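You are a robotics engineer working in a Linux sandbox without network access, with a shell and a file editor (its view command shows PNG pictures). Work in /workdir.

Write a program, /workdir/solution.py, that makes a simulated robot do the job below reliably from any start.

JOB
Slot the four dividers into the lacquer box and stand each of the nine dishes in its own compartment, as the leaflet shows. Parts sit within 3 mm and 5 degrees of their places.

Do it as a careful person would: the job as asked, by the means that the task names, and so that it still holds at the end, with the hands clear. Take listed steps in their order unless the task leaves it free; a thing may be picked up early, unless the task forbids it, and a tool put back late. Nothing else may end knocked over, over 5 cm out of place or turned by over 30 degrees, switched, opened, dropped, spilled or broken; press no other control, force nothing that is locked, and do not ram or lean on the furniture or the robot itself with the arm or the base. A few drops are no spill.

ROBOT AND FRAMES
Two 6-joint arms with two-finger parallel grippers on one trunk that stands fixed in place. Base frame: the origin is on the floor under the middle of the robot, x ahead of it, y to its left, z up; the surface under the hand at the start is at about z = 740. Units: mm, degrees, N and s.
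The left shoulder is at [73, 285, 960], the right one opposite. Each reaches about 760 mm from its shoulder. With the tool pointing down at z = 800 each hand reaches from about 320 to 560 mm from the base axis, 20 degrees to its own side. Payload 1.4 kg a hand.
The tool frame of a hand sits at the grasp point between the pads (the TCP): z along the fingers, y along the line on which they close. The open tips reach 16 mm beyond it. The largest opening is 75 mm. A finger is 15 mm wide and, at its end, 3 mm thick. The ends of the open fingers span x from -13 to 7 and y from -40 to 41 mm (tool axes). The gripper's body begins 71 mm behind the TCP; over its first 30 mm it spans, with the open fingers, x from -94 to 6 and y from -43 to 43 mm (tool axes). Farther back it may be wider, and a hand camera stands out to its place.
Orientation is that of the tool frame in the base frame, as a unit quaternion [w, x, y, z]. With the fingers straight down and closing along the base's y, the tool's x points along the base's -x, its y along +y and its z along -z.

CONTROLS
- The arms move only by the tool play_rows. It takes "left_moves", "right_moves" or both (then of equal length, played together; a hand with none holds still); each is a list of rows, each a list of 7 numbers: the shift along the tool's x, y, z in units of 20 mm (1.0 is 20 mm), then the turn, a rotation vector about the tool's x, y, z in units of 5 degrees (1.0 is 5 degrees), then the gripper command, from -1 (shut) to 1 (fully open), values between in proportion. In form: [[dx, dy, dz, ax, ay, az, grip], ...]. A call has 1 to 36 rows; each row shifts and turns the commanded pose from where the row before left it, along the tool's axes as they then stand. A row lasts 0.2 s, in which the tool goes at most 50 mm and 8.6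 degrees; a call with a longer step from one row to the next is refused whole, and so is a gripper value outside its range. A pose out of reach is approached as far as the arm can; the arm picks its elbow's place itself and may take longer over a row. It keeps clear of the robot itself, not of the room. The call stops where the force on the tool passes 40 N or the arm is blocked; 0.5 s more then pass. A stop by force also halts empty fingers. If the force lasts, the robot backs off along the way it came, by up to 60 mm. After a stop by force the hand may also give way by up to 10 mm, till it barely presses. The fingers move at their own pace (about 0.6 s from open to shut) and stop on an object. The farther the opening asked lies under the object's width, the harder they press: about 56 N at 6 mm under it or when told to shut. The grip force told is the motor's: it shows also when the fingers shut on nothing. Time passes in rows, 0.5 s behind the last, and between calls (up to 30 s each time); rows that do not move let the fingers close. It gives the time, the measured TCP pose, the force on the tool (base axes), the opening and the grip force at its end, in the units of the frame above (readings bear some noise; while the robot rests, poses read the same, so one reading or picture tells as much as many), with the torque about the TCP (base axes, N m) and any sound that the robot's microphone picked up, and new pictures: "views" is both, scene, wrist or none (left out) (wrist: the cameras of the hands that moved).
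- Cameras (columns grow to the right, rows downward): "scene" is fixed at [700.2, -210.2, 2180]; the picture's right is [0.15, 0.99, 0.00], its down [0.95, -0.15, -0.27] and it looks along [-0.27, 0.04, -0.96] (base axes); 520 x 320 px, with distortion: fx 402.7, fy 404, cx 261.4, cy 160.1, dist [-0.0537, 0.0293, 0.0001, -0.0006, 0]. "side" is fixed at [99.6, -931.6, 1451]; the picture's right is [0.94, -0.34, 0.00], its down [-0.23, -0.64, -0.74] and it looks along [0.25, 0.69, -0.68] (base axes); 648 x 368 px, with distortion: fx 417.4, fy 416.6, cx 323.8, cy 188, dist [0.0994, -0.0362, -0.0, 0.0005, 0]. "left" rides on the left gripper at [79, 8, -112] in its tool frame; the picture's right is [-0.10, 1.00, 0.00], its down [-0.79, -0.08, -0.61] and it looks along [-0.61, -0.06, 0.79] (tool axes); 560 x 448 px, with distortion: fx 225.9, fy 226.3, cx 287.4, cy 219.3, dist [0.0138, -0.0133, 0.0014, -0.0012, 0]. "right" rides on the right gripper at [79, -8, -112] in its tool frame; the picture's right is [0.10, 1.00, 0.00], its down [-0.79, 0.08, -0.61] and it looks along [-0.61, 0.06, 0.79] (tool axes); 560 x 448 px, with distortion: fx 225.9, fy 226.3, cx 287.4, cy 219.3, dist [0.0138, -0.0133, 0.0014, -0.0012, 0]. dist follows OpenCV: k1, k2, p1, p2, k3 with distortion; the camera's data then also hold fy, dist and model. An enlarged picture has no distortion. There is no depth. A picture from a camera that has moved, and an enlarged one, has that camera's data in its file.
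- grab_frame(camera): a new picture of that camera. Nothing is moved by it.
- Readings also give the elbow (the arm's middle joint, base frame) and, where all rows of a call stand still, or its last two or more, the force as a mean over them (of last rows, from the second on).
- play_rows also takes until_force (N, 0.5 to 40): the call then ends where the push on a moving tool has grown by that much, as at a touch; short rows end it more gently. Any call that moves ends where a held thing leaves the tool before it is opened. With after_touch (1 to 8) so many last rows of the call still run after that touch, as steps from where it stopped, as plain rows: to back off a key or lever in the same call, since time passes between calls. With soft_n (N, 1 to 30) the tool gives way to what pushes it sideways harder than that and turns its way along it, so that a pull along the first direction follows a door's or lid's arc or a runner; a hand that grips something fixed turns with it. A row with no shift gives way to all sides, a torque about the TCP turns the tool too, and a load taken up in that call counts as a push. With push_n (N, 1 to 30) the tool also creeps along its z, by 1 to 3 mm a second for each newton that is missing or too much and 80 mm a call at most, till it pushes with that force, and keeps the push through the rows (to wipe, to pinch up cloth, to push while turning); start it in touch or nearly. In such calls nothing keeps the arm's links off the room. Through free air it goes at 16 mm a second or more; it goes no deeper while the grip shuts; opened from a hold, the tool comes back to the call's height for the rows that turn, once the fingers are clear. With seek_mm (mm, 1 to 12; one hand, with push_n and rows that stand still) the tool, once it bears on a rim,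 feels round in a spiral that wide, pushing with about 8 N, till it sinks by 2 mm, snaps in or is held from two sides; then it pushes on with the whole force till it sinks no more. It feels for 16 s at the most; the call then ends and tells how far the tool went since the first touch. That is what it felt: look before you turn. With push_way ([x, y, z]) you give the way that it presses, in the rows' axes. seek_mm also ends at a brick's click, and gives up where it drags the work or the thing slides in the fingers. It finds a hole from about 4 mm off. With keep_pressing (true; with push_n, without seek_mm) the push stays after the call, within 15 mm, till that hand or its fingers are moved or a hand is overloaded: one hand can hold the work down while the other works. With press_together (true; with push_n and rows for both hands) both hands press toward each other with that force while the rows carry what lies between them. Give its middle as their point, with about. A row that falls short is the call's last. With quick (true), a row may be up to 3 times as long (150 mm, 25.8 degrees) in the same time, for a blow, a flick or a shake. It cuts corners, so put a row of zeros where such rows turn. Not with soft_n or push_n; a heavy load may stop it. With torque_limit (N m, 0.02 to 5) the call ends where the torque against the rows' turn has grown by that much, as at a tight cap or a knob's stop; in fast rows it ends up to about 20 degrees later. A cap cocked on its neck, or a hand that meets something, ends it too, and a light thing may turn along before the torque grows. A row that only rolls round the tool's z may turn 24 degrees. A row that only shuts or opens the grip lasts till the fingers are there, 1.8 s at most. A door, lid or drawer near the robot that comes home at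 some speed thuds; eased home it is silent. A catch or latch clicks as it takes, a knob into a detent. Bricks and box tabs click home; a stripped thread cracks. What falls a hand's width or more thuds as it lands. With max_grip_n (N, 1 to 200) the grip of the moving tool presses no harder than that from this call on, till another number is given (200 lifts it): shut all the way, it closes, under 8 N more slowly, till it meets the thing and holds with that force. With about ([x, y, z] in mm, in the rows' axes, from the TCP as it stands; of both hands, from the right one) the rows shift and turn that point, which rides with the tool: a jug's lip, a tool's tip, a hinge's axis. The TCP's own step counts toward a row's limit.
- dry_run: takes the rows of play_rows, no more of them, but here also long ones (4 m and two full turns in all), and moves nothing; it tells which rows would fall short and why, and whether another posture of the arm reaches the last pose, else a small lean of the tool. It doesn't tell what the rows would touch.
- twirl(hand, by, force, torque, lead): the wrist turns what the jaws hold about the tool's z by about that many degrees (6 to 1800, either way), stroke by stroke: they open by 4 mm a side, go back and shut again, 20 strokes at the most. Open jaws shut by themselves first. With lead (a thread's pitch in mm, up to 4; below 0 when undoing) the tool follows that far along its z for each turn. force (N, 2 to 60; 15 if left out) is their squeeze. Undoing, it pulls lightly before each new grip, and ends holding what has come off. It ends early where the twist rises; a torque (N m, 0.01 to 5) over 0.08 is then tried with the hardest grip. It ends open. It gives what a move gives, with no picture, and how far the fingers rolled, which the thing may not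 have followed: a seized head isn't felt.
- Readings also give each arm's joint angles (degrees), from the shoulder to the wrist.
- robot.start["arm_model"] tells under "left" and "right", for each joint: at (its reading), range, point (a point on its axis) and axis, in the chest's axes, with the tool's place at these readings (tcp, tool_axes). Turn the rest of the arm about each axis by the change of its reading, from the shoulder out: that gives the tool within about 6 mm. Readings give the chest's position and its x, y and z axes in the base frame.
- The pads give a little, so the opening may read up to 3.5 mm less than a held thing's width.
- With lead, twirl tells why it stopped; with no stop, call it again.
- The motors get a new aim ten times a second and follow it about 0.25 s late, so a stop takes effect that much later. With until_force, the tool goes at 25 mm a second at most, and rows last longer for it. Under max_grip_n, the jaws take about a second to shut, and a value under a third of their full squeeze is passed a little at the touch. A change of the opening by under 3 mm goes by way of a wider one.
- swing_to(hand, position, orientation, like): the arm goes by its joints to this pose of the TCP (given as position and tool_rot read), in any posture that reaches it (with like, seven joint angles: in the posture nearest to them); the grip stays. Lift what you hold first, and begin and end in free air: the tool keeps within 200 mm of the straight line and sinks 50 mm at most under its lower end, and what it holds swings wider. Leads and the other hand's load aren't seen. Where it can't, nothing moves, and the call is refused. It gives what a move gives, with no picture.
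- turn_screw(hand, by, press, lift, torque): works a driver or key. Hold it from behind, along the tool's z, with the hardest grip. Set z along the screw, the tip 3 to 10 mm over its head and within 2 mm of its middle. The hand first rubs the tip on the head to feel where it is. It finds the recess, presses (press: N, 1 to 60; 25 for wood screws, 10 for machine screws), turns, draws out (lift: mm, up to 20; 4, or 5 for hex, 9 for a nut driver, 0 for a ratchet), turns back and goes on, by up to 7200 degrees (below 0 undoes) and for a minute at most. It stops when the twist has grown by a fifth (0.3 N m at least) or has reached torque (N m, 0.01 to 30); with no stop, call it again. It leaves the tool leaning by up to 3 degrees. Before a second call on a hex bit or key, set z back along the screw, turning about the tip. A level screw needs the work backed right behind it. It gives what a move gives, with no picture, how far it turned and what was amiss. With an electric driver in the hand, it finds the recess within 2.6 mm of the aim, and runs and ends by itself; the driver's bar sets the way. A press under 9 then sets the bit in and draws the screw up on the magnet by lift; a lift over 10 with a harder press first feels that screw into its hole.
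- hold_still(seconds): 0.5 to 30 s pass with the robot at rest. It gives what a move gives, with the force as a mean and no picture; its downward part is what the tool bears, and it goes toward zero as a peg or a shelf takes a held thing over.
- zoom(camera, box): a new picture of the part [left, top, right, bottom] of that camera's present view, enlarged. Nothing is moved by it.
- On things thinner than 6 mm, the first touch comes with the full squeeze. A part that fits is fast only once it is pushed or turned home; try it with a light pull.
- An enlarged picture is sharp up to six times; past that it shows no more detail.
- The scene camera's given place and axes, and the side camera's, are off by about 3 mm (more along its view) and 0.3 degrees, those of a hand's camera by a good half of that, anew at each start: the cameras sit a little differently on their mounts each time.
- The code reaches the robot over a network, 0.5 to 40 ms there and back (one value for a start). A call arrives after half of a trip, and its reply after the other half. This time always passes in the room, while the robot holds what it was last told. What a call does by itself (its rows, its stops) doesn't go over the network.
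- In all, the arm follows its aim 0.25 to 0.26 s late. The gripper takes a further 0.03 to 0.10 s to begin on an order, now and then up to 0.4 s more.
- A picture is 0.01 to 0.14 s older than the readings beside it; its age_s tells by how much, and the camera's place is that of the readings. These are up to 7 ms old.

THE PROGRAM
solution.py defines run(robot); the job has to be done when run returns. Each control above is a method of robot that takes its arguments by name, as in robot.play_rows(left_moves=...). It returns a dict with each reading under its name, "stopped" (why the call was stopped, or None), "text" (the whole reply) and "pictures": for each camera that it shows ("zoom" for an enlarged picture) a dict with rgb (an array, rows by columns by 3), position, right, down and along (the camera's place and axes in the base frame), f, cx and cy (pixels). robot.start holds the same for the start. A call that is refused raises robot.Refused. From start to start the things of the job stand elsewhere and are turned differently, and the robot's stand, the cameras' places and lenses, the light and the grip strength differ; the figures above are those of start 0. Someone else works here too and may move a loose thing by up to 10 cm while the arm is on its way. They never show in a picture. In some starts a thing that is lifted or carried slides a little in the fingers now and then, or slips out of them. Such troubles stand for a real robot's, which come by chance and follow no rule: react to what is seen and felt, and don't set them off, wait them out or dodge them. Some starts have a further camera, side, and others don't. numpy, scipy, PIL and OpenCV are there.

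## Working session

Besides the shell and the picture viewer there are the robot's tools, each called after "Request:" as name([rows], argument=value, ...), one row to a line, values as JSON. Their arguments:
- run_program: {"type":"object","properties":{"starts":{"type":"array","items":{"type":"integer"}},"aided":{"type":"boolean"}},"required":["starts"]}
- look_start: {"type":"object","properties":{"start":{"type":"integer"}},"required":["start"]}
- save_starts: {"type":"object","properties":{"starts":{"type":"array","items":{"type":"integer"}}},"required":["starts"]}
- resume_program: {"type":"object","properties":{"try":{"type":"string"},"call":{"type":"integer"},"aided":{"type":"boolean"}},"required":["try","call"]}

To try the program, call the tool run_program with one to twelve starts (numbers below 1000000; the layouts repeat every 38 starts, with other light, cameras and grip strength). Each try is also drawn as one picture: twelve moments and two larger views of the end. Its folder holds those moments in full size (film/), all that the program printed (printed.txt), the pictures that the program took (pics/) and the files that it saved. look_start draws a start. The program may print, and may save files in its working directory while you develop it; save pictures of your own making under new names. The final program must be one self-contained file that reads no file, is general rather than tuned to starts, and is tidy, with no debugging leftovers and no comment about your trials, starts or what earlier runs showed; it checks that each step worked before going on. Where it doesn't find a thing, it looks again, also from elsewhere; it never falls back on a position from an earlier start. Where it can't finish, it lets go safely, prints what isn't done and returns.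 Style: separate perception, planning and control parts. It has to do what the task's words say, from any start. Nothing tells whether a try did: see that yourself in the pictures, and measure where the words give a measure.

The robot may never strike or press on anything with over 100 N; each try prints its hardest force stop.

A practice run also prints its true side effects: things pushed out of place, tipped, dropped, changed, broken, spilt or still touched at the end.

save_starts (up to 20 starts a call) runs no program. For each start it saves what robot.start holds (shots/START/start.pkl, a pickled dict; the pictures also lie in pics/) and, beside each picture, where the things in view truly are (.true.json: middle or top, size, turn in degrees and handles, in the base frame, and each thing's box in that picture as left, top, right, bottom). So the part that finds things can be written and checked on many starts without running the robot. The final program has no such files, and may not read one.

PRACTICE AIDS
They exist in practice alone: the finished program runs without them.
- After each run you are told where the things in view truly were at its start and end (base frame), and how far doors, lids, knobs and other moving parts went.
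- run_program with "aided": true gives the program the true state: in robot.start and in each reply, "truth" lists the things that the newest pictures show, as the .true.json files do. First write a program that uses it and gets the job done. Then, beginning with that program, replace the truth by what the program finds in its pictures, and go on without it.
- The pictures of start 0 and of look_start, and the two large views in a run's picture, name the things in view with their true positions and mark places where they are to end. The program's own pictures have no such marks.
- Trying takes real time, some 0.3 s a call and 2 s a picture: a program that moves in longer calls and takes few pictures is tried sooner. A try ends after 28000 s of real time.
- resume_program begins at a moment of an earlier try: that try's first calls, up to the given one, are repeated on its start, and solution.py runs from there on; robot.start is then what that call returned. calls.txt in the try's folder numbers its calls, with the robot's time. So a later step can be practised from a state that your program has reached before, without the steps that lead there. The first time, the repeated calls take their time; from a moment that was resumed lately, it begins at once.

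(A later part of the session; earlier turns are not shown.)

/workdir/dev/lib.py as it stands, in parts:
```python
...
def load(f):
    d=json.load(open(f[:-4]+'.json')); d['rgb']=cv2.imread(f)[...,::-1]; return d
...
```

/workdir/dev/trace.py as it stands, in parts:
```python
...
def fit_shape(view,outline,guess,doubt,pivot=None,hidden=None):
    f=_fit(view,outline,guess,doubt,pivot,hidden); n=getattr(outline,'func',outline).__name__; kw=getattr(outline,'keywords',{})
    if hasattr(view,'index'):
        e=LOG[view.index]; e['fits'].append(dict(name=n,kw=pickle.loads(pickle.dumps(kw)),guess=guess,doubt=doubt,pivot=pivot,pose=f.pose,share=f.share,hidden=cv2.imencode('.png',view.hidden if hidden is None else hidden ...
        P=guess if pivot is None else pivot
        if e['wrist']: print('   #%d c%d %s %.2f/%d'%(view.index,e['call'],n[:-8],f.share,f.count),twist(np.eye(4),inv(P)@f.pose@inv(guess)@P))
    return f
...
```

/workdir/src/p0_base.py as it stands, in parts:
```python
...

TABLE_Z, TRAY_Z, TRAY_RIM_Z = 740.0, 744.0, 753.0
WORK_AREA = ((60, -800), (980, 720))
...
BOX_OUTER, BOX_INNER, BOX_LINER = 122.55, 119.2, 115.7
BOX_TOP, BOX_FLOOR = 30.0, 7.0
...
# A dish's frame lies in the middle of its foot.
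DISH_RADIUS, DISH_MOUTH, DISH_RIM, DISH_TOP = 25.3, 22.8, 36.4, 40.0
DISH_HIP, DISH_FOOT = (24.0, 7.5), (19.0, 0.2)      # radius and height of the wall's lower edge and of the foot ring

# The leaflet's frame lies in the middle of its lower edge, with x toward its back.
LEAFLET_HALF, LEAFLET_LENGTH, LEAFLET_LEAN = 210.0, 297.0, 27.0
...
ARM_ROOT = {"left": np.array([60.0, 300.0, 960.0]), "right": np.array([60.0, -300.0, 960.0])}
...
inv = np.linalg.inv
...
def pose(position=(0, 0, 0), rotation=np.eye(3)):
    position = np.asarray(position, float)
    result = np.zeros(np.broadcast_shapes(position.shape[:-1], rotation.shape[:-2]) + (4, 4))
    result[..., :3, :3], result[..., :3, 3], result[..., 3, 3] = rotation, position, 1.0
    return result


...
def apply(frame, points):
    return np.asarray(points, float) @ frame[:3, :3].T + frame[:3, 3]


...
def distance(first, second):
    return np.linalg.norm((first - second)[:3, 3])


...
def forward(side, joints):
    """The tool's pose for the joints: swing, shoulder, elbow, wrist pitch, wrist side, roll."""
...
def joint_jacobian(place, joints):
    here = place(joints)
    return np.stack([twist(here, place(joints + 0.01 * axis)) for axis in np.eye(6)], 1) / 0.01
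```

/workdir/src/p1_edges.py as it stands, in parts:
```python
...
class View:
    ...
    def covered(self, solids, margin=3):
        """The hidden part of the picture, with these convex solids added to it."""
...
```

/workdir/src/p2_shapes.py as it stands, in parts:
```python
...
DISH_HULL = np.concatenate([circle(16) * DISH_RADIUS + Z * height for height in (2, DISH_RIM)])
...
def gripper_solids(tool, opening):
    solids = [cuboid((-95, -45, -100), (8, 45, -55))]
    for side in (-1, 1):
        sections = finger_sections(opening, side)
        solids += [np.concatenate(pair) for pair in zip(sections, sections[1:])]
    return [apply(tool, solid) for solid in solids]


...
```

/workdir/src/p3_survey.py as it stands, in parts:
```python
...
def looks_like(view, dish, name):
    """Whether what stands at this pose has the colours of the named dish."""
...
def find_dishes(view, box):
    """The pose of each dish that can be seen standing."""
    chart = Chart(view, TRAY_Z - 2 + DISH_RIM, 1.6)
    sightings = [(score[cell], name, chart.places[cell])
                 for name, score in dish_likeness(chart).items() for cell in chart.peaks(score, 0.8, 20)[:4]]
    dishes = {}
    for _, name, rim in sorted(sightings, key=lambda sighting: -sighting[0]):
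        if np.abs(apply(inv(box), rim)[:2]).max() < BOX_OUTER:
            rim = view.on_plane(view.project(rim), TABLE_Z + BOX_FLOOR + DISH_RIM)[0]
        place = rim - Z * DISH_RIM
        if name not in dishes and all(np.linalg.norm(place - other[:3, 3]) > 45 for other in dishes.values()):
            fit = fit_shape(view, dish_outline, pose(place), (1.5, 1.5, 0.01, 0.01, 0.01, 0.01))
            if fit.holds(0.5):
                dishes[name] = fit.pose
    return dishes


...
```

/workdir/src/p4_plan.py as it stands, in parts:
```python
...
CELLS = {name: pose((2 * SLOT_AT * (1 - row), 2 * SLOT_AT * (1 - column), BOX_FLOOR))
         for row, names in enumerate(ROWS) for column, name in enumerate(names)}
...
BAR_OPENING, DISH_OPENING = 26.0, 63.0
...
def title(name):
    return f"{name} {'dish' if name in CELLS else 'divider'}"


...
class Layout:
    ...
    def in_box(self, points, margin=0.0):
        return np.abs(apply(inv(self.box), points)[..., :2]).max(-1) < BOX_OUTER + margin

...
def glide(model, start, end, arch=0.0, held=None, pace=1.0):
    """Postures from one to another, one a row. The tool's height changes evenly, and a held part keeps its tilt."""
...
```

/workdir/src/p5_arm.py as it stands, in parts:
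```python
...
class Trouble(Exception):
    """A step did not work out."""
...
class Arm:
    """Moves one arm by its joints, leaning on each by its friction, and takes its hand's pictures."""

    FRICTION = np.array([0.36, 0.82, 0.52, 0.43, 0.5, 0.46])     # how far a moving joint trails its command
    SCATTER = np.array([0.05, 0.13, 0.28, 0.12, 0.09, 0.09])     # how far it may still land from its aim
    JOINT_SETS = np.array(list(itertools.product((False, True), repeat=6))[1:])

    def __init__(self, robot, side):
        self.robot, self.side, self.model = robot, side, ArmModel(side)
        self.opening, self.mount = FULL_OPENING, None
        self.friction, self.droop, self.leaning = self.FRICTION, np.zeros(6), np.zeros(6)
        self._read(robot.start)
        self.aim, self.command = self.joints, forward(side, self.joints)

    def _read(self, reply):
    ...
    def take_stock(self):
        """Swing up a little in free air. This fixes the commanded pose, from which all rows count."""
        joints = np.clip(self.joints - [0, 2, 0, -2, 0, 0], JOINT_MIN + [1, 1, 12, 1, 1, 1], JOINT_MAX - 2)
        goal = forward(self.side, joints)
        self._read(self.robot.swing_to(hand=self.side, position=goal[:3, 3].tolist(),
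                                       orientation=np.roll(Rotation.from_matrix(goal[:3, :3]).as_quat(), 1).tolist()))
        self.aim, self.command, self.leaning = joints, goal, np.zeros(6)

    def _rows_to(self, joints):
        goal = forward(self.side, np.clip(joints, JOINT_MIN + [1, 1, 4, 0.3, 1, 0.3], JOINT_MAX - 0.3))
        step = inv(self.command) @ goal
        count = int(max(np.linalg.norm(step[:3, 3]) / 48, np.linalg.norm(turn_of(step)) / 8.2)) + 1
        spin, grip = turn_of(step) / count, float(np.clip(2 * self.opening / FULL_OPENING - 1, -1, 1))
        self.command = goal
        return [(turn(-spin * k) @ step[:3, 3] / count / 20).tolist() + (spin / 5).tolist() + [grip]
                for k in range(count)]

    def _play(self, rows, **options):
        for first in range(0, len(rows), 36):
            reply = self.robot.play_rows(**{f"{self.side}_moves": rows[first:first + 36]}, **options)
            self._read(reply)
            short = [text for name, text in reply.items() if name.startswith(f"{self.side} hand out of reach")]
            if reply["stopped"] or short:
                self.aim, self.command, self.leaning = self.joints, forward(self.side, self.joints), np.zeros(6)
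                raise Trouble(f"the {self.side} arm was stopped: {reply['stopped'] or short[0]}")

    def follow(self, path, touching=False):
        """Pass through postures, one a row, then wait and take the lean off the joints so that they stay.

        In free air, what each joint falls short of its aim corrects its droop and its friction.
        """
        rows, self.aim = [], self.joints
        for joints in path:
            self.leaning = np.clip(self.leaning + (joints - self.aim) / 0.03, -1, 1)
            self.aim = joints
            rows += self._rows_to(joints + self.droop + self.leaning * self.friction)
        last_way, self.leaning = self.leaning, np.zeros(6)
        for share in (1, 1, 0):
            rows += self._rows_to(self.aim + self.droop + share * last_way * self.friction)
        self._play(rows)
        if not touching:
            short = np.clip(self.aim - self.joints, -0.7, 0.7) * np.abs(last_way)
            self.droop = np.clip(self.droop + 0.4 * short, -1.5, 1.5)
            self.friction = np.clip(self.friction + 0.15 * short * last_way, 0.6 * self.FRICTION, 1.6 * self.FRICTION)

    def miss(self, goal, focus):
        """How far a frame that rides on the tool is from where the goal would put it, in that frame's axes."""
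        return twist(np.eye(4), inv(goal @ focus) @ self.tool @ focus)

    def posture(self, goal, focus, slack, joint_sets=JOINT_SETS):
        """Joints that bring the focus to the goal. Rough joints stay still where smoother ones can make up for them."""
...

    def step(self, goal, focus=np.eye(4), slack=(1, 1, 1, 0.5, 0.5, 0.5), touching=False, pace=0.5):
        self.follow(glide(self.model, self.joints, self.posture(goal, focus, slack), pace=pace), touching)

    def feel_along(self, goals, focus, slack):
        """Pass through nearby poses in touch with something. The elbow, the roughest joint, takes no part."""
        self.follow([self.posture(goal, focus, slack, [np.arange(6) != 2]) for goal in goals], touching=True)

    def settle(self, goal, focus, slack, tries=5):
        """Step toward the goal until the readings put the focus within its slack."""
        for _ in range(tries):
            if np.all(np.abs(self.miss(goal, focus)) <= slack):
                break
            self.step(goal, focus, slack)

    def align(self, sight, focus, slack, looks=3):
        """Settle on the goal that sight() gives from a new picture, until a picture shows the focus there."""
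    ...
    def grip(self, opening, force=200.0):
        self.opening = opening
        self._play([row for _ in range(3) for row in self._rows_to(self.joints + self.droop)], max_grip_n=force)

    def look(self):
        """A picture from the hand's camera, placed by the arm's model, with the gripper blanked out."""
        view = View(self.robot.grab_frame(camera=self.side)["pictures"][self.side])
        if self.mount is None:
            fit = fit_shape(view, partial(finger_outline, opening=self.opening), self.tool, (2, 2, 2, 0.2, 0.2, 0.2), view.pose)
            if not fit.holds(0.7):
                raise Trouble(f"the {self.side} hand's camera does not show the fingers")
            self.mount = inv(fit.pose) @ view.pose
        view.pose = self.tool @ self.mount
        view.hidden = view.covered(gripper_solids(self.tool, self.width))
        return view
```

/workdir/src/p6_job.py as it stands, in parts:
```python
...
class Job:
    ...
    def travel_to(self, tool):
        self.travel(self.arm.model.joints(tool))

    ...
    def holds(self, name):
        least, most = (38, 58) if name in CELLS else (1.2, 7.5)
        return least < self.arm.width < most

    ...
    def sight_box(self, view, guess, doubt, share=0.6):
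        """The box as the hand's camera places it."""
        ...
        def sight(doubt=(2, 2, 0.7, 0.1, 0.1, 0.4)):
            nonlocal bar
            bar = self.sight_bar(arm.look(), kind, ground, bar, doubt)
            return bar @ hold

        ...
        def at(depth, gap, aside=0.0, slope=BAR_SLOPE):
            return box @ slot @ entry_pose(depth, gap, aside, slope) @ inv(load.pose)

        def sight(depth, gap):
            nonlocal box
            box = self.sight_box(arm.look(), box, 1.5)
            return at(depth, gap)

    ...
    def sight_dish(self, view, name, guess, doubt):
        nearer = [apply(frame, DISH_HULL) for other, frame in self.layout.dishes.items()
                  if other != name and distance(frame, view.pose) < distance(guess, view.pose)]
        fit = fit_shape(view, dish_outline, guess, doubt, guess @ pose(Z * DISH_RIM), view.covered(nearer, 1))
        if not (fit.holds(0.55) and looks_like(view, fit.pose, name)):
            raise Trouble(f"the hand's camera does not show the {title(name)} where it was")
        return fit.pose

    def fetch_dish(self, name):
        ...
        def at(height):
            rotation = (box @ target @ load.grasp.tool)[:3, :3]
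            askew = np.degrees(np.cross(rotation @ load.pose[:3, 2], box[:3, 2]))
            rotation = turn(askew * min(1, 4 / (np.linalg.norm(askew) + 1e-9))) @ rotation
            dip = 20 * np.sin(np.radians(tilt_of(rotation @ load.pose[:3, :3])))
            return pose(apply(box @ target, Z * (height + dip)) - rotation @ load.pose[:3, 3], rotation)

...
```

```bash
cd /workdir && cat src/p6_job.py; cat dev/trace.py dev/build.py
```

```text
# ======================================================================================================
# Control: the job
# ======================================================================================================

BAR_GRIP, DISH_GRIP = 45.0, 30.0
LOW_CORNER = pose(-X * BAR_HALF)
WALL_PULL = -3.5                # a divider's end is drawn this far past the wall, so that it stays against it
WELL_PLACED = 1.8               # a dish that is farther than this from its place is set again
MOST_SETBACKS = 7


class Job:
    def __init__(self, robot):
        self.robot, self.layout = robot, Layout()
        self.arms = {side: Arm(robot, side) for side in ("right", "left")}
        self.models = {side: arm.model for side, arm in self.arms.items()}
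        self.arm = self.arms["right"]       # the one at work; the other is parked
        self.load, self.calibrated = None, False
        self.perch = None                   # the posture in free air from which the hand has gone down to work

    # ---- Getting about

    def travel(self, joints):
        arm, load = self.arm, self.load
        balls = hand_balls(arm.side, max(arm.width, arm.opening))
        path = route(arm.model, arm.joints, joints, np.concatenate([balls, load.balls()]) if load else balls,
                     self.layout.solids(), load and load.pose) if np.isfinite(joints).all() else None
        if path is None:
            raise Trouble(f"the {arm.side} arm has no clear way")
        self.perch = None
        arm.follow(path)
        self.perch = joints

    def travel_to(self, tool):
        self.travel(self.arm.model.joints(tool))

    def park(self):
        joints = PARKED[self.arm.side].copy()
        if self.load:
            joints[3] = min(joints[3] - np.degrees(np.arcsin(self.load.grasp.tool[0, 2])), JOINT_MAX[3] - 2)
        if np.abs(self.arm.joints - joints).max() > 5:
            self.travel(joints)

    def use(self, side):
        if self.arm.side != side:
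            self.park()
            self.arm, self.perch = self.arms[side], None
        return self.arm

    def fold_arms(self):
        for side, arm in self.arms.items():
            arm.take_stock()
            folded = np.concatenate([arm.joints[:1], PARKED[side][1:]])
            arm.follow(np.concatenate([glide(arm.model, arm.joints, folded), glide(arm.model, folded, PARKED[side])]))

    def back_off(self):
        """After a setback, bring the hand into free air and see whether it still holds its part."""
        arm, perch, self.perch = self.arm, self.perch, None
        if perch is not None:
            arm.follow(glide(arm.model, arm.joints, perch, pace=0.4), touching=True)
        arm.take_stock()
        if self.load:
            self.load.stopover = None
            if not self.holds(self.load.name):
                self.load = None

    def holds(self, name):
        least, most = (38, 58) if name in CELLS else (1.2, 7.5)
        return least < self.arm.width < most

    def take(self, load, force):
        opening = self.arm.opening
        self.arm.grip(0, force)
        if not self.holds(load.name):
            self.arm.grip(opening)
            raise Trouble(f"the fingers missed the {title(load.name)}")
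        self.load = load

    def release(self, opening):
        self.arm.grip(opening)
        self.load = None

    # ---- Looking

    def table_view(self):
        whole = View(self.robot.grab_frame(camera="scene")["pictures"]["scene"])
        size = whole.size * 0.35
        corners = [(whole.size - size) * (column, row) for row in (0, 0.5, 1) for column in (0, 0.5, 1)]
        return stitched(whole, [self.enlarged(corner, corner + size) for corner in corners], 3)

    def enlarged(self, low, high):
        return View(self.robot.zoom(camera="scene", box=[int(edge) for edge in (*low, *high)])["pictures"]["zoom"])

    def survey(self):
        """Look over the table afresh. Only what is in the box is carried over, and only if it is still there."""
        self.park()
        view, before = self.table_view(), self.layout
        box = find_box(view, before.filled)
        if box is None:
            raise Trouble("the box is not to be seen")
        racked, dishes = find_racked_bars(view), find_dishes(view, box)
        placed = {name for name in before.placed & set(dishes) if distance(dishes[name], box @ CELLS[name]) < 3}
        things = [box, *dishes.values(), *(bar for _, bar in racked), *before.spots]
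        spots = find_free_spots(view, things) + list(dishes.values())
        self.layout = Layout(box, find_leaflet(view), racked, before.filled, dishes, placed, spots)

    def sight_box(self, view, guess, doubt, share=0.6):
        """The box as the hand's camera places it."""
        solids = [apply(guess @ inv(self.layout.box) @ frame, DISH_HULL) for frame in self.layout.dishes.values()]
        hidden = view.covered(solids + ([self.load.corners(self.arm.tool)] if self.load else []))
        outline, doubt = partial(box_outline, filled=self.layout.filled), np.repeat([doubt, doubt / 3], 3)
        fits = []
        for scatter in np.random.default_rng(0).normal(size=(6, 6)) * np.linspace(0, 1, 6)[:, None] ** 0.3:
            pivot = self.arm.tool @ nudge(scatter * doubt)
            fits.append(fit_shape(view, outline, pivot @ inv(self.arm.tool) @ guess, doubt, pivot, hidden))
            fit = max(fits, key=lambda fit: fit.share)
            if fit.holds(0.85) or fit.holds(share) and sum(other.share > fit.share - 0.02 for other in fits) > 1:
                break
        if not fit.holds(share, 40):
            raise Trouble("the hand's camera does not show the box where it was")
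        return fit.pose

    def calibrate(self):
        """Learn the arms' errors from views of the box. They count only if the box has stayed in its place."""
        box = self.layout.box
        for side in self.arms:
            arm, misses = self.use(side), 0
            arm.model.forget()
            for tool in calibration_views(arm.model, self.layout):
                self.travel_to(tool)
                try:
                    seen = self.sight_box(arm.look(), box, 4 if arm.model.sightings else 9, 0.68)
                    arm.model.learn(arm.joints, box @ inv(seen) @ arm.tool)
                except Trouble:
                    misses += 1
                    if misses > 2:
                        raise
        self.survey()
        if np.any(np.abs(twist(box, self.layout.box)) > (2, 2, 2, 1, 1, 0.6)):
            raise Trouble("the box has moved")
        self.calibrated = True

    # ---- Dividers

    def sight_bar(self, view, kind, ground, guess, doubt):
        pivot = pose(self.arm.tool[:3, 3], guess[:3, :3])
        fit = fit_shape(view, partial(bar_outline, kind=kind, ground=ground), guess, doubt, pivot)
        if not (fit.holds(0.5) and bar_ends_there(view, fit.pose, kind, ground)):
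            raise Trouble(f"the hand's camera does not show the {title(kind)} where it was")
        return fit.pose

    def fetch_bar(self, kind, slot):
        racked = self.layout.racked
        moves = {index: plan_bar(self.models, self.layout, bar, slot) for index, (other, bar) in enumerate(racked) if other == kind}
        index = min(filter(moves.get, moves), key=lambda index: moves[index].cost, default=None)
        if index is None:
            raise Trouble(f"no {title(kind)} is to be seen within reach")
        move = moves[index]
        arm, bar, hold = self.use(move.side), racked[index][1] @ move.pick.spin, move.grasp.tool
        ground = "box" if self.layout.in_box(bar[:3, 3]) else "tray"
        focus, slack = pose(rotation=hold[:3, :3].T), (2.5, 1.5, 2, 1, 0.7, 0.6)

        def sight(doubt=(2, 2, 0.7, 0.1, 0.1, 0.4)):
            nonlocal bar
            bar = self.sight_bar(arm.look(), kind, ground, bar, doubt)
            return bar @ hold

        arm.opening = BAR_OPENING
        self.travel_to(pose(move.pick.way) @ bar @ hold)
        goal = sight((5, 5, 1.5, 0.2, 0.2, 1))
        arm.settle(pose(move.pick.way / 2) @ goal, focus, (3, 3, 3, 1, 1, 1))
        arm.settle(goal, focus, slack)
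        goal = arm.align(sight, focus, slack)
        self.take(Load(kind, between_pads(inv(arm.tool) @ bar), move.grasp), BAR_GRIP)
        del racked[index]
        arm.step(raised(arm.tool, 14), self.load.pose, (1, 1, 2, 1, 0.5, 0.5), touching=True, pace=0.25)
        arm.step(pose(move.pick.way) @ goal)

    def insert_bar(self, slot):
        """Dip the end under the camera into its slot, draw it to the wall, then let the far end down."""
        arm, load, box = self.arm, self.load, self.layout.box

        def at(depth, gap, aside=0.0, slope=BAR_SLOPE):
            return box @ slot @ entry_pose(depth, gap, aside, slope) @ inv(load.pose)

        def sight(depth, gap):
            nonlocal box
            box = self.sight_box(arm.look(), box, 1.5)
            return at(depth, gap)

        self.travel_to(at(-20, 12, slope=0))
        view = arm.look()
        load.pose = inv(arm.tool) @ self.sight_bar(view, load.name, "box", arm.tool @ load.pose, (3, 0.5, 0.3, 0.1, 0.1, 0.2))
        box, corner = self.sight_box(view, box, 4), load.pose @ LOW_CORNER
        arm.settle(at(-6, 1.5), corner, (1.5, 1.5, 2, 0.6, 0.5, 0.5))
        arm.align(partial(sight, -3, 1.5), corner, (0.9, 0.9, 2.2, 1.3, 0.8, 0.35))
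        arm.step(at(4, 1.0), corner, (0.5, 0.5, 1.5, 2, 1.2, 0.3), touching=True, pace=0.15)
        slack = (0.5, 0.5, 1, 1.5, 1, 0.15)
        arm.feel_along([at(4 + 0.4 * row, max(WALL_PULL, -1.5 * row), aside)
                        for row, aside in enumerate((0, 0, 0, 1.5, 2.5, 0, -1.5, -2.5, 0, 0))], corner, slack)
        gap, aside, high = arm.miss(sight(7, 0.5), corner)[:3]
        entered = abs(gap) < 2 and abs(aside) < 1.8 and high < 4.5
        if entered:
            arm.feel_along([at(depth, WALL_PULL) for depth in np.arange(8, 21, 1.5)], corner, slack)
            arm.feel_along([at(21, -1, slope=slope) for slope in np.linspace(BAR_SLOPE, -0.3, 7)], corner, slack)
            sight(0, 0)
            ends = apply(inv(box @ slot) @ arm.tool @ load.pose, [-X * BAR_HALF, X * BAR_HALF])
            entered = ends[:, 2].max() < 14
        if not entered:
            arm.step(at(-8, 1.5), corner, slack, touching=True, pace=0.25)
        return entered

    def inspect_bar(self, kind, slot):
        """Look from the side whether a divider has gone right down. If not, note where it stands."""
        arm, layout = self.arm, self.layout
        outline = partial(bar_outline, kind=kind, ground="box")
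        arm.opening = FULL_OPENING
        for tool in side_views(arm.model, layout, slot)[:3]:
            self.travel_to(tool)
            view = arm.look()
            box = self.sight_box(view, layout.box, 4)
            home = fit_shape(view, outline, box @ slot, (0.5, 0.3, 0.4, 0.5, 0.1, 0.1))
            high = best_fit(view, outline, [box @ slot @ stand for stand in HIGH_STANDS], (3, 2, 3, 2, 1.5, 1))
            if home.holds(max(0.45, high.share - 0.1)):
                layout.filled.append((kind, slot))
                return
            if high.holds(0.55):
                layout.racked.append((kind, layout.box @ inv(box) @ high.pose))
                return
        raise Trouble(f"the {title(kind)} is not to be seen in its slot")

    def deliver_bar(self, kind, slot):
        (put,) = slot_stations(self.arm.model, self.layout, slot, [self.load.grasp])[1]
        if put is None:
            raise Trouble(f"the slot for the {title(kind)} is out of reach")
        slot = slot @ put.spin
        if not any(self.insert_bar(slot) for _ in range(4)):
            raise Trouble(f"the {title(kind)} does not go into its slot")
        self.release(14)
        self.arm.step(pose(put.way) @ self.arm.tool)
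        self.inspect_bar(kind, slot)

    # ---- Dishes

    def sight_dish(self, view, name, guess, doubt):
        nearer = [apply(frame, DISH_HULL) for other, frame in self.layout.dishes.items()
                  if other != name and distance(frame, view.pose) < distance(guess, view.pose)]
        fit = fit_shape(view, dish_outline, guess, doubt, guess @ pose(Z * DISH_RIM), view.covered(nearer, 1))
        if not (fit.holds(0.55) and looks_like(view, fit.pose, name)):
            raise Trouble(f"the hand's camera does not show the {title(name)} where it was")
        return fit.pose

    def fetch_dish(self, name):
        layout = self.layout
        if name not in layout.dishes:
            raise Trouble(f"the {title(name)} is not to be seen")
        move = plan_dish(self.models, layout, name)
        if move is None or move.cost > 13:
            move = plan_dish(self.models, layout, name, layout.rests(name, layout.dishes[name])[:45])
        if move is None:
            raise Trouble(f"the {title(name)} is out of reach")
        arm, hold, way = self.use(move.side), move.grasp.tool, pose(move.pick.way)
        dish = pose(layout.dishes[name][:3, 3]) @ move.pick.spin
        focus, slack = pose(8 * Z, hold[:3, :3].T), (2.5, 2, 2.5, 1.2, 2, 3)

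        def sight(doubt=2.0):
            nonlocal dish
            dish = self.sight_dish(arm.look(), name, dish, (doubt, doubt, 2, 2, 2, 0.01))
            return pose(apply(dish, 26 * Z) - 26 * Z) @ move.pick.spin @ hold

        arm.opening = DISH_OPENING
        self.travel_to(way @ dish @ hold)
        goal = sight(5.0)
        arm.settle(pose(0.6 * move.pick.way) @ goal, focus, (3, 2, 3, 2, 2, 3))
        arm.settle(goal, focus, slack)
        goal = arm.align(sight, focus, slack)
        self.take(Load(name, inv(arm.tool) @ dish, move.grasp, move.stopover), DISH_GRIP)
        del layout.dishes[name]
        arm.step(way @ goal)

    def deliver_dish(self, name):
        """Put the dish where it was meant to go, or else on the nearest free place that the hand can reach."""
        layout, load = self.layout, self.load
        wanted = layout.box @ CELLS[name] if load.stopover is None else load.stopover
        for place in (wanted, *layout.rests(name, wanted)):
            (put,) = dish_stations(self.arm.model, layout, name, place, [load.grasp])[1]
            if put and (load.grasp.firm or not layout.in_box(place[:3, 3])):
                break
        else:
            raise Trouble(f"there is no place within reach for the {title(name)}")
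        self.stand_dish(pose(place[:3, 3]) @ put.spin, put.way)
        off = inv(layout.box @ CELLS[name]) @ layout.dishes[name]
        if np.hypot(*off[:2, 3]) < WELL_PLACED and tilt_of(off) < 4:
            layout.placed.add(name)

    def stand_dish(self, place, way):
        """Lower the dish, steering by the box if it goes in there, let go, and note where it has come to stand."""
        arm, load, box = self.arm, self.load, self.layout.box
        target, in_box = inv(box) @ place, self.layout.in_box(place[:3, 3])

        def at(height):
            rotation = (box @ target @ load.grasp.tool)[:3, :3]
            askew = np.degrees(np.cross(rotation @ load.pose[:3, 2], box[:3, 2]))
            rotation = turn(askew * min(1, 4 / (np.linalg.norm(askew) + 1e-9))) @ rotation
            dip = 20 * np.sin(np.radians(tilt_of(rotation @ load.pose[:3, :3])))
            return pose(apply(box @ target, Z * (height + dip)) - rotation @ load.pose[:3, 3], rotation)

        def sight(height, doubt=1.5):
            nonlocal box
            view = arm.look()
            load.pose = inv(arm.tool) @ self.sight_dish(view, load.name, arm.tool @ load.pose, (doubt, 1, doubt, 2, doubt, 0.01))
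            box = self.sight_box(view, box, doubt) if in_box else box
            return at(height)

        self.travel_to(pose(way) @ place @ load.grasp.tool)
        arm.settle(pose(0.7 * way) @ sight(0, 4), load.pose, (3, 3, 3, 1.5, 1.5, 3))
        arm.settle(at(5), load.pose, (1.5, 1.5, 2, 1.2, 1.2, 3))
        if in_box:
            arm.align(partial(sight, 2), load.pose, (0.8, 0.8, 1.8, 1.5, 1.5, 4))
        arm.step(at(-0.5 if in_box else -5), load.pose, (0.5, 0.5, 0.7, 2.5, 2.5, 5), touching=True)
        dish = arm.tool @ load.pose
        self.release(DISH_OPENING - 2)
        self.layout.dishes[load.name] = place
        view = arm.look()
        box = self.sight_box(view, box, 1.5) if in_box else box
        seen = self.sight_dish(view, load.name, *((box @ target, (2, 2, 0.3, 2, 2, 0.01)) if in_box else (dish, (3, 3, 3, 2, 2, 0.01))))
        self.layout.dishes[load.name] = self.layout.box @ inv(box) @ seen
        arm.step(pose(way) @ arm.tool)

    # ---- The order of the work

    def next_step(self):
        """What the leaflet asks for next, or None when all is in."""
        layout = self.layout
        if not self.calibrated:
            return self.calibrate
        if len(layout.filled) < len(SLOTS):
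            return partial(self.deliver_bar if self.load else self.fetch_bar, *SLOTS[len(layout.filled)])
        if self.load:
            return partial(self.deliver_dish, self.load.name)
        return next((partial(self.fetch_dish, name) for name in CELLS if name not in layout.placed), None)

    def undone(self):
        return ([title(kind) for kind, _ in SLOTS[len(self.layout.filled):]]
                + [title(name) for name in CELLS if name not in self.layout.placed])

    def work(self):
        """Go through the steps until a fresh look over the table finds nothing left, or nothing gets on any more."""
        self.fold_arms()
        fewest, idle, upset, looked = np.inf, 0, False, False
        while idle < 3 * MOST_SETBACKS and (self.undone() or not looked):
            idle, fewest = (0, len(self.undone())) if len(self.undone()) < fewest else (idle + 1, fewest)
            try:
                if upset:
                    self.back_off()
                step = None if upset or self.layout.box is None else self.next_step()
                (step or self.survey)()
                upset, looked = False, step is None
            except (Trouble, self.robot.Refused) as trouble:
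                print(f"Setback: {trouble}")
                upset = True


def run(robot):
    job = Job(robot)
    job.work()
    print("Not in place: " + ", ".join(job.undone()) if job.undone() else "All dividers and dishes are in their places.")
import pickle, sys, traceback
np.set_printoptions(precision=2,suppress=True,linewidth=200)
LOG=[]; STATE={'truth':[],'calls':0}
def packed(v):
    r,d,a,p=v.pose[:3].T
    return dict(png=cv2.imencode('.jpg',v.rgb.clip(0,255).astype(np.uint8)[...,::-1],[cv2.IMWRITE_JPEG_QUALITY,98,cv2.IMWRITE_JPEG_SAMPLING_FACTOR,cv2.IMWRITE_JPEG_SAMPLING_FACTOR_444])[1],position=p,right=r,down=d,along=a,f=v.focal[0],fy=v.focal[1],cx=v.centre[0],cy=v.centre[1],dist=v.distortion)
class Spy:
    def __init__(s,r): s.r=r; s.start=r.start; s.Refused=r.Refused
    def __getattr__(s,n):
        def f(**k):
            STATE['calls']+=1
            r=getattr(s.r,n)(**k)
            if n in('grab_frame','zoom'): STATE['truth']=r.get('truth',[])
            odd={a:b for a,b in r.items() if 'sound' in a or 'hear' in a or 'micro' in a}
            if odd or r.get('stopped'): print('   !!',STATE['calls'],odd,r.get('stopped'))
            return r
        return f
def wrapm(cls,name,before=None,after=None):
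    g=getattr(cls,name,None)
    if g is None: return
    def f(self,*a,**k):
        if before: before(self,*a,**k)
        r=g(self,*a,**k)
        if after: after(self,r,*a,**k)
        return r
    setattr(cls,name,f)
def _view(self,v,*a,**k):
    J=STATE['job']; A=self if isinstance(self,Arm) else J.arm; v.index=len(LOG)
    LOG.append(dict(view=packed(v),wrist=isinstance(self,Arm),side=A.side,tool=A.tool,joints=A.joints,width=A.width,truth=STATE['truth'],held=J.load and J.load.pose,fits=[],call=STATE['calls'],filled=list(J.layout.filled),dishes=dict(J.layout.dishes),box=J.layout.box,racked=list(J.layout.racked),leaflet=J.layout.leaflet,errors={s:m.errors for s,m in J.models.items()}))
wrapm(Arm,'look',after=_view); wrapm(Job,'table_view',after=_view); wrapm(Job,'box_view',after=_view)
_fit=fit_shape
def fit_shape(view,outline,guess,doubt,pivot=None,hidden=None):
    f=_fit(view,outline,guess,doubt,pivot,hidden); n=getattr(outline,'func',outline).__name__; kw=getattr(outline,'keywords',{})
    if hasattr(view,'index'):
        e=LOG[view.index]; e['fits'].append(dict(name=n,kw=pickle.loads(pickle.dumps(kw)),guess=guess,doubt=doubt,pivot=pivot,pose=f.pose,share=f.share,hidden=cv2.imencode('.png',view.hidden if hidden is None else hidden)[1] if e['wrist'] else None))
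        P=guess if pivot is None else pivot
        if e['wrist']: print('   #%d c%d %s %.2f/%d'%(view.index,e['call'],n[:-8],f.share,f.count),twist(np.eye(4),inv(P)@f.pose@inv(guess)@P))
    return f
def _st0(self,*a,**k): STATE['q']=self.joints
def _st1(self,r,goal,focus=np.eye(4),*a,**k): print('      step',self.aim-STATE['q'],'miss',self.miss(goal,focus),'F',self.force.round())
wrapm(Arm,'step',_st0,_st1)
wrapm(Arm,'grip',after=lambda s,r,o,*a,**k:print('   grip',o,'->',s.width))
wrapm(Job,'calibrate',after=lambda s,r:[print('CAL',m.side,len(m.sightings),m.errors) for m in s.models.values()])
wrapm(Arm,'feel_along',_st0,lambda s,r,goals,focus,*a:_st1(s,r,goals[-1],focus))
def _mv(m): return m and '%s lean %d cost %.1f firm %d yaw %d at %s via %s'%(m.side,round(np.degrees(np.arcsin(m.grasp.tool[0,2]))),m.cost,m.grasp.firm,yaw_of(m.pick.spin),apply(m.grasp.tool,8*Z),None if m.stopover is None else m.stopover[:3,3])
def wrapf(name,after):
    g=globals()[name]
    def f(*a,**k):
        r=g(*a,**k); after(r,*a,**k); return r
    globals()[name]=f
wrapf('plan_bar',lambda r,*a:print(' PLAN',_mv(r))); wrapf('plan_dish',lambda r,*a:print(' PLAN',_mv(r)))
wrapf('looks_like',lambda r,v,*a:print('      like',r,getattr(v,'note','')))
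for _n in ('fetch_bar','fetch_dish','deliver_bar','deliver_dish','inspect_bar'):
    wrapm(Job,_n,before=lambda s,k,*a,_n=_n:print(_n.upper(),k,'c%d'%STATE['calls']))
wrapm(Job,'insert_bar',after=lambda s,r,*a:print(' INSERTED',r))
def _off(L,n): o=inv(L.box@CELLS[n])@L.dishes[n]; return '%s %s %.1f'%(n,o[:3,3],tilt_of(o))
def _true(n):
    T={t['name']:t for t in STATE['truth']}
    if n+' dish' not in T or 'lacquer box' not in T: return ''
    b=T['lacquer box']; return 'true %s'%(apply(inv(level_pose(b['centre'],wrap(b['yaw'],90))@CELLS[n]),T[n+' dish']['centre'])[:2])
wrapm(Job,'deliver_dish',after=lambda s,r,n:print(' STOOD',_off(s.layout,n),_true(n)))
wrapm(Job,'survey',after=lambda s,r:print('SURVEY #%d c%d box'%(len(LOG)-1,STATE['calls']),s.layout.box[:2,3],'%.1f'%yaw_of(s.layout.box),'bars',len(s.layout.racked),'+',len(s.layout.filled),'dishes',len(s.layout.dishes),'placed',len(s.layout.placed),'leaflet',s.layout.leaflet is not None,*['|'+n[:4]+str((inv(s.layout.box@CELLS[n])@d)[:2,3].round(1)) for n,d in s.layout.dishes.items() if s.layout.in_box(d[:3,3])]))
def _save(s,*a):
    import copy
    STATE.setdefault('saves',{})[STATE['calls']]=copy.deepcopy(dict(layout=vars(s.layout),side=s.arm.side,arms={k:dict({a:b for a,b in vars(A).items() if a not in('robot','model')},model=vars(A.model)) for k,A in s.arms.items()}))
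wrapm(Job,'fetch_bar',before=_save); wrapm(Job,'fetch_dish',before=_save)
wrapm(Job,'__init__',before=lambda s,*a:STATE.update(job=s))
wrapm(Trouble,'__init__',before=lambda s,*a:print('TROUBLE c%d'%STATE['calls'],*a))
_run=run
def run(robot):
    try: _run(Spy(robot))
    except Exception: traceback.print_exc(file=sys.stdout)
    pickle.dump(LOG,open('log.pkl','wb'))
    pickle.dump(STATE.get('saves'),open('saves.pkl','wb'))
    print(' '*3000)
import glob,sys
parts=[open(f).read().strip('\n') for f in sorted(glob.glob('/workdir/src/p*.py'))+['/workdir/dev/'+a+'.py' for a in sys.argv[1:]]]
open('/workdir/solution.py','w').write('\n\n\n'.join(parts)+'\n')
compile(open('/workdir/solution.py').read(),'solution.py','exec')
```

```bash
cd /workdir && python3 - <<'EOF'
import re
def sub(f,a,b,n=1):
    s=open(f).read(); assert s.count(a)>=1,(f,a); open(f,'w').write(s.replace(a,b) if n==0 else s.replace(a,b,n))
f='src/p0_base.py'
sub(f,'= 25.3, 22.8, 36.4, 40.0','= 25.9, 23.0, 36.3, 40.0')
sub(f,'(24.0, 7.5), (19.0, 0.2) ','(24.4, 8.1), (19.0, 0.2) ')
sub(f,'TABLE_Z, TRAY_Z, TRAY_RIM_Z = 740.0, 744.0, 753.0','TABLE_Z, TRAY_Z = 740.0, 744.0')
sub(f,'''radius and height of the wall's lower edge and of the foot ring
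''','''radius and height of the wall's lower edge and of the foot ring
DISH_WEIGHT = 0.8
''')
f='src/p5_arm.py'
sub(f,'''    FRICTION = np.array([0.36, 0.82, 0.52, 0.43, 0.5, 0.46])     # how far a moving joint trails its command
''','''    FRICTION = np.array([0.39, 0.57, 0.48, 0.44, 0.53, 0.44])    # how far a moving joint trails its command,
    REACH_FRICTION = np.array([0, 0.85, 0, 0, 0, 0]) / 1000      # and how much farther for each mm of reach
''')
sub(f,'''    JOINT_SETS =''','''    STIFFNESS = np.array([1400.0] * 3 + [175.0] * 3)             # N mm for each degree
    JOINT_SETS =''')
sub(f,'''        self.friction, self.droop, self.leaning = self.FRICTION, np.zeros(6), np.zeros(6)
''','''        self.weight, self.droop, self.leaning = 0.0, np.zeros(6), np.zeros(6)
''')
s=open(f).read()
a=s.index('    def follow(self'); b=s.index('    def miss(self')
s=s[:a]+'''    def _order(self, joints, leaning=0.0):
        """The command under which the joints come to this posture, leaning this way on their friction."""
        place = partial(forward, self.side)
        reach = np.hypot(*(place(joints)[:3, 3] - ARM_ROOT[self.side])[:2])
        bearing = self.weight * np.degrees(joint_jacobian(place, joints)[2]) / self.STIFFNESS
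        return joints + self.droop + bearing + leaning * (self.FRICTION + reach * self.REACH_FRICTION)

    def follow(self, path):
        """Pass through postures, one a row, then wait and take the lean off the joints so that they stay."""
        rows, aim, leaning = [], self.joints, np.zeros(6)
        for joints in path:
            leaning, aim = np.clip(leaning + (joints - aim) / 0.03, -1, 1), joints
            rows += self._rows_to(self._order(aim, leaning))
        self._play(rows + [row for share in (1, 1, 0) for row in self._rows_to(self._order(aim, share * leaning))])

    def sweep(self, path):
        """Follow a path through free air. What each joint then falls short of its aim tells of its droop."""
        moving = np.abs(path[-1] - self.joints) > 1
        self.follow(path)
        self.droop += 0.15 * np.clip(path[-1] - self.joints, -0.7, 0.7) * moving

'''+s[b:]
s=s.replace("self.weight, self.droop, self.leaning = 0.0, np.zeros(6), np.zeros(6)","self.weight, self.droop = 0.0, np.zeros(6)")
s=s.replace("        self.aim, self.command = self.joints, forward(side, self.joints)\n","        self.command = forward(side, self.joints)\n")
s=s.replace("        self.aim, self.command, self.leaning = joints, goal, np.zeros(6)\n","        self.command = goal\n")
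s=s.replace("self.aim, self.command, self.leaning = self.joints, forward(self.side, self.joints), np.zeros(6)","self.command = forward(self.side, self.joints)")
s=s.replace("slack=(1, 1, 1, 0.5, 0.5, 0.5), touching=False, pace=0.5):\n        self.follow(glide(self.model, self.joints, self.posture(goal, focus, slack), pace=pace), touching)","slack=(1, 1, 1, 0.5, 0.5, 0.5), pace=0.5):\n        self.follow(glide(self.model, self.joints, self.posture(goal, focus, slack), pace=pace))")
s=s.replace("for goal in goals], touching=True)","for goal in goals])")
s=s.replace("self._rows_to(self.joints + self.droop)]","self._rows_to(self._order(self.joints))]")
open(f,'w').write(s)
EOF
grep -n "touching\|\.aim\|leaning\|friction" src/*.py dev/trace.py; cat dev/exp2.py; cat dev/t7.py; cat dev/lib.py
```

```text
src/p5_arm.py:39:    """Moves one arm by its joints, leaning on each by its friction, and takes its hand's pictures."""
src/p5_arm.py:96:    def _order(self, joints, leaning=0.0):
src/p5_arm.py:97:        """The command under which the joints come to this posture, leaning this way on their friction."""
src/p5_arm.py:101:        return joints + self.droop + bearing + leaning * (self.FRICTION + reach * self.REACH_FRICTION)
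src/p5_arm.py:105:        rows, aim, leaning = [], self.joints, np.zeros(6)
src/p5_arm.py:107:            leaning, aim = np.clip(leaning + (joints - aim) / 0.03, -1, 1), joints
src/p5_arm.py:108:            rows += self._rows_to(self._order(aim, leaning))
src/p5_arm.py:109:        self._play(rows + [row for share in (1, 1, 0) for row in self._rows_to(self._order(aim, share * leaning))])
src/p6_job.py:60:            arm.follow(glide(arm.model, arm.joints, perch, pace=0.4), touching=True)
src/p6_job.py:176:        arm.step(raised(arm.tool, 14), self.load.pose, (1, 1, 2, 1, 0.5, 0.5), touching=True, pace=0.25)
src/p6_job.py:197:        arm.step(at(4, 1.0), corner, (0.5, 0.5, 1.5, 2, 1.2, 0.3), touching=True, pace=0.15)
src/p6_job.py:210:            arm.step(at(-8, 1.5), corner, slack, touching=True, pace=0.25)
src/p6_job.py:320:        arm.step(at(-0.5 if in_box else -5), load.pose, (0.5, 0.5, 0.7, 2.5, 2.5, 5), touching=True)
dev/trace.py:40:def _st1(self,r,goal,focus=np.eye(4),*a,**k): print('      step',self.aim-STATE['q'],'miss',self.miss(goal,focus),'F',self.force.round())
def work(self):
    self.fold_arms(); rng=np.random.default_rng(1); out=[]
    for side,arm in self.arms.items():
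        sg=1 if side=='left' else -1
        for r,lean in ((260,-5),(340,0),(420,5),(490,15),(550,25),(610,38),(660,50),(700,59),(580,30),(380,0)):
            b=rng.uniform(12,22) if sg>0 else -rng.uniform(40,70); q0=inverse(side,hand_pose(apply(level_pose(ARM_ROOT[side],b),(r,0,-150)),b,lean))
            if not q0[2]>26: print('skip',r,q0); continue
            arm.follow(glide(arm.model,arm.joints,q0),True)
            for k in range(9):
                d=rng.choice([-1,1],6)*rng.uniform(0.3,2.5,6)*(rng.random(6)<0.75); d=np.where(np.abs(arm.joints+d-q0)>2.6,-d,d)
                a=arm.joints; arm.follow(glide(arm.model,a,a+d,pace=0.5),True); out.append((side,r,a,d,arm.joints))
        arm.follow(glide(arm.model,arm.joints,PARKED[side]),True)
    pickle.dump(out,open('moves.pkl','wb'))
Job.work=work
from lib import *
ims=[]
for s,v,T in surveys():
    t0=time.time(); B=find_box(v,[]); b=[t for t in T if t['name']=='lacquer box'][0]; off=B[:3,3]-[*b['centre'][:2],740]
    Lf=find_leaflet(v); bars=find_racked_bars(v); D=find_dishes(v); dt=time.time()-t0
    ch=Chart(v,742+DISH_RIM,1.6); lk=dish_likeness(ch); own=[];oth=[]
    for t in T:
        if 'dish' in t['name']:
            n=t['name'][:-5]; near=np.linalg.norm(ch.places[...,:2]-off[:2]-t['centre'][:2],axis=-1)<20
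            own.append((round(float(lk[n][near].max()),2),n)); oth.append((round(float(lk[n][~near].max()),2),n))
            if n not in D or np.linalg.norm(D[n][:2,3]-off[:2]-t['centre'][:2])>10: print("   BAD",n)
    be=[min((np.linalg.norm(P[:2,3]-off[:2]-t['centre'][:2]) for k,P in bars if k==t['name'][:5]),default=99) for t in T if t['name'].endswith('divider')]
    print(s,'%.1fs'%dt,'leaf',None if Lf is None else (Lf[:2,3]-off[:2],round(yaw_of(Lf),1),round(fit_shape(v,leaflet_outline,Lf,(1,1,.01,.01,.01,.3)).share,2)),len(bars),np.array(be),min(own),max(oth))
    if Lf is not None:
        up=turn(Y*LEAFLET_LEAN)@Z; P=np.arange(135,0,-.45)[:,None,None]*up+np.arange(-90,-225,-.45)[None,:,None]*Y
        ims.append(cv2.remap(v.rgb,v.project(apply(Lf,P)).astype(np.float32),None,cv2.INTER_CUBIC).clip(0,255)[...,::-1].astype(np.uint8))
cv2.imwrite('a.png',mont(ims,5))
import glob,sys,pickle,json,time
sys.path.insert(0,'/workdir/dev')
from mont import mont
import util
for _f in sorted(glob.glob('/workdir/src/p*.py')): exec(compile(open(_f).read(),_f,'exec'))
np.set_printoptions(precision=2,suppress=True,linewidth=180)
def rpose(r,s):
    q=r[s+'_tool_rot']; return pose(r[s+'_position'],Rotation.from_quat(list(q[1:])+[q[0]]).as_matrix())
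def draw(view,sets,mask=None,scale=1):
    im=np.ascontiguousarray(view.rgb[...,::-1].astype(np.uint8))
    if mask is not None: im[cv2.morphologyEx(mask,cv2.MORPH_GRADIENT,np.ones((2,2)))>0]=(255,0,255)
    im=cv2.resize(im,None,fx=scale,fy=scale,interpolation=cv2.INTER_CUBIC)
    for (fn,T),col in zip(sets,[(0,255,0),(255,255,0),(0,255,255),(255,0,0)]*9):
        p=view.project(apply(T,fn(apply(inv(T),view.pose[:3,3]))[:,0])); p=p[view.shows(p)]
        for u in (p+.5)*scale-.5: cv2.circle(im,tuple(np.round(u*8).astype(int)),4,col,-1,cv2.LINE_AA,3)
    return im
def load(f):
    d=json.load(open(f[:-4]+'.json')); d['rgb']=cv2.imread(f)[...,::-1]; return d
def truths(run):
    L=pickle.load(open(run+'/log.pkl','rb')); return L
def surveys():
    import os
    for r in sorted(glob.glob('/workdir/runs/010_*')+glob.glob('/workdir/runs/008_*')):
        s=int(r.split('start')[1]); f=f'/workdir/dev/cache/mosaic{s}.pkl'
        if not os.path.exists(f):
            L=pickle.load(open(r+'/log.pkl','rb')); v=stitched(View(L['scene']),[View(t) for t in L['tiles']],3)
            os.makedirs('/workdir/dev/cache',exist_ok=True); pickle.dump(packed(v),open(f,'wb'))
        yield s,View(pickle.load(open(f,'rb'))),util.truth(s)
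def packed(v):
    r,d,a,p=v.pose[:3].T
    return dict(rgb=v.rgb.clip(0,255).astype(np.uint8),position=p,right=r,down=d,along=a,f=v.focal[0],fy=v.focal[1],cx=v.centre[0],cy=v.centre[1],dist=v.distortion)
def runlog(run):
    r=glob.glob(f'/workdir/runs/{run}')[0]; return pickle.load(open(r+'/log.pkl','rb'))
def unpack(e):
    d=dict(e['view']); d['rgb']=cv2.imdecode(d['png'],1)[...,::-1]; v=View(d)
    if e['wrist']: v.hidden=v.covered(gripper_solids(e['tool'],e['width']))
    return v
def shown(e,scale=1,marks=True):
    v=unpack(e); im=draw(v,[(partial(globals()[f['name']],**f['kw']),f['pose']) for f in e['fits'][-(3 if e['wrist'] else 40):] if f['name'] in globals() and marks],None,scale); return im
```

```bash
cd /workdir && cat > dev/ed.py <<'EOF'
def sub(f,a,b,n=1):
    f='/workdir/'+f if '/' in f else __import__('glob').glob('/workdir/src/'+f+'*.py')[0]
    s=open(f).read(); assert s.count(a)>=1,(f,a)
    assert n==0 or s.count(a)==n,(f,a,s.count(a))
    open(f,'w').write(s.replace(a,b))
def between(f,a,b,new):
    f='/workdir/'+f if '/' in f else __import__('glob').glob('/workdir/src/'+f+'*.py')[0]
    s=open(f).read(); i=s.index(a); j=len(s) if b is None else s.index(b,i+1); open(f,'w').write(s[:i]+new+s[j:])
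EOF
cd dev && python3 - <<'EOF'
from ed import *
sub('p6',', touching=True','',0)
sub('p6','''        self.perch = None
        arm.follow(path)''','''        self.perch = None
        arm.sweep(path)''')
sub('p5','view.covered(gripper_solids(self.tool, self.width))','view.covered(gripper_solids(self.tool, self.width + 1), 2)')
sub('p6','''            if not self.holds(self.load.name):
                self.load = None
''','''            if not self.holds(self.load.name):
                self.carry(None)

    def carry(self, load):
        self.load, self.arm.weight = load, DISH_WEIGHT if load and load.name in CELLS else 0.0
''')
sub('p6','''        self.load = load

    def release(self, opening):
        self.arm.grip(opening)
        self.load = None
''','''        self.carry(load)

    def release(self, opening):
        self.carry(None)
        self.arm.grip(opening)
''')
between('p6','    def sight_dish(','    def fetch_dish(','''    def sight_dish(self, view, name, guess, doubt):
        nearer = [apply(frame, DISH_HULL) for other, frame in self.layout.dishes.items()
                  if other != name and distance(frame, view.pose) < distance(guess, view.pose)]
        sunk = self.layout.in_box(guess[:3, 3]) and guess[2, 3] < TABLE_Z + BOX_TOP
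        fit = fit_shape(view, partial(dish_outline, sunk=sunk), guess, doubt, guess @ pose(Z * DISH_RIM), view.covered(nearer, 1))
        if not (fit.holds(0.55) and looks_like(view, fit.pose, name)):
            raise Trouble(f"the hand's camera does not show the {title(name)} where it was")
        return fit.pose

''')
between('p6','        self.travel_to(pose(way) @ place @ load.grasp.tool)','    # ---- The order','''        self.travel_to(pose(way) @ place @ load.grasp.tool)
        arm.settle(pose(0.7 * way) @ sight(0, 4), load.pose, (3, 3, 3, 1.5, 1.5, 3))
        arm.settle(at(7), load.pose, (2, 2, 3, 1.5, 1.5, 4))
        if in_box:
            arm.align(partial(sight, 2.5), load.pose, (1.2, 1.2, 2.4, 2, 2, 6), looks=4)
        else:
            arm.step(at(-4), load.pose, (1, 1, 1, 2.5, 2.5, 5), pace=0.25)
        dish = arm.tool @ load.pose
        self.release(DISH_OPENING - 2)
        self.layout.dishes[load.name] = place
        arm.step(pose(way) @ arm.tool)
        view = arm.look()
        if in_box:
            box = self.sight_box(view, box, 2)
            dish = self.sight_dish(view, load.name, box @ target, (2, 2, 0.1, 0.3, 0.3, 0.01))
        else:
            dish = self.sight_dish(view, load.name, dish, (3, 3, 3, 2, 2, 0.01))
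        self.layout.dishes[load.name] = self.layout.box @ inv(box) @ dish

''')
sub('p6','WELL_PLACED = 1.8 ','WELL_PLACED = 2.0 ')
sub('p3','''        if np.abs(apply(inv(box), rim)[:2]).max() < BOX_OUTER:
''','''        sunk = np.abs(apply(inv(box), rim)[:2]).max() < BOX_OUTER
        if sunk:
''')
sub('p3','fit_shape(view, dish_outline, pose(place)','fit_shape(view, partial(dish_outline, sunk=sunk), pose(place)')
sub('dev/trace.py',"print('      step',self.aim-STATE['q'],","print('      step',self.joints-STATE['q'],")
sub('dev/t7.py','find_dishes(v)','find_dishes(v,B)')
sub('dev/t7.py',"min(own),max(oth))","min(own),max(oth),np.array([fit_shape(v,dish_outline,d,(.5,.5,.01,.01,.01,.01)).share for d in D.values()]))")
EOF
python3 t7.py
```

```text
0 3.5s leaf (array([602.64, -77.01]), np.float64(-0.9), 0.82) 4 [1.62 2.44 1.65 1.19] (0.96, 'kelp roll') (0.92, 'carrot') [1.   0.73 0.91 0.85 0.98 1.   0.83 0.93 0.92]
15 2.8s leaf (array([555.6 , -28.13]), np.float64(-2.1), 0.8) 4 [0.83 0.32 1.07 0.75] (0.94, 'lotus root') (0.91, 'carrot') [1.   0.85 1.   1.   1.   0.95 0.74 0.73 0.76]
12 3.1s leaf (array([701.67,  29.03]), np.float64(0.4), 0.85) 4 [2.12 2.54 1.55 1.95] (0.98, 'kelp roll') (0.89, 'egg roll') [0.93 0.99 0.71 1.   1.   1.   0.95 0.99 0.89]
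17 2.9s leaf (array([699.8,  55.5]), np.float64(-0.2), 0.78) 4 [1.75 2.45 1.12 2.06] (0.97, 'prawn') (0.91, 'chestnut') [0.76 1.   1.   1.   1.   1.   0.65 0.97 0.83]
22 2.8s leaf (array([763.74,  24.68]), np.float64(3.4), 0.76) 4 [4.26 5.59 3.64 5.34] (0.98, 'kelp roll') (0.9, 'egg roll') [1.   0.66 0.93 0.99 1.   0.88 0.99 1.   0.81]
24 2.7s leaf (array([700.88, -95.41]), np.float64(-0.2), 0.95) 4 [1.63 2.   1.2  1.41] (0.98, 'prawn') (0.92, 'chestnut') [0.99 0.83 1.   0.85 1.   0.74 1.   0.74 0.84]
28 2.9s leaf (array([650.37, -46.56]), np.float64(-0.4), 0.87) 4 [2.02 2.73 0.63 1.99] (0.98, 'kelp roll') (0.91, 'chestnut') [0.86 1.   1.   0.75 1.   1.   1.   1.   0.99]
34 3.0s leaf (array([704.52, -62.41]), np.float64(2.6), 0.88) 4 [1.33 0.85 1.23 1.19] (0.98, 'carrot') (0.92, 'carrot') [1.   0.69 0.8  0.99 1.   0.87 0.85 0.94 1.  ]
6 2.6s leaf (array([649.15, -30.53]), np.float64(0.2), 0.79) 4 [2.18 2.48 1.69 2.03] (0.96, 'kelp roll') (0.89, 'egg roll') [0.74 0.95 1.   1.   0.91 0.74 0.89 0.89 0.83]
7 2.6s leaf (array([647.04,  17.99]), np.float64(-0.9), 0.8) 4 [2.27 2.72 2.38 1.91] (0.97, 'carrot') (0.91, 'chestnut') [0.69 0.85 1.   0.91 0.83 0.98 0.99 0.95 0.67]
```

```bash
cd /workdir/dev && python3 - <<'EOF'
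from ed import *
sub('p6','''        self.carry(None)
        self.arm.grip(opening)
''','''        self.arm.grip(opening)
        self.carry(None)
''')
EOF
python3 build.py trace
```

```text
(no output)
```

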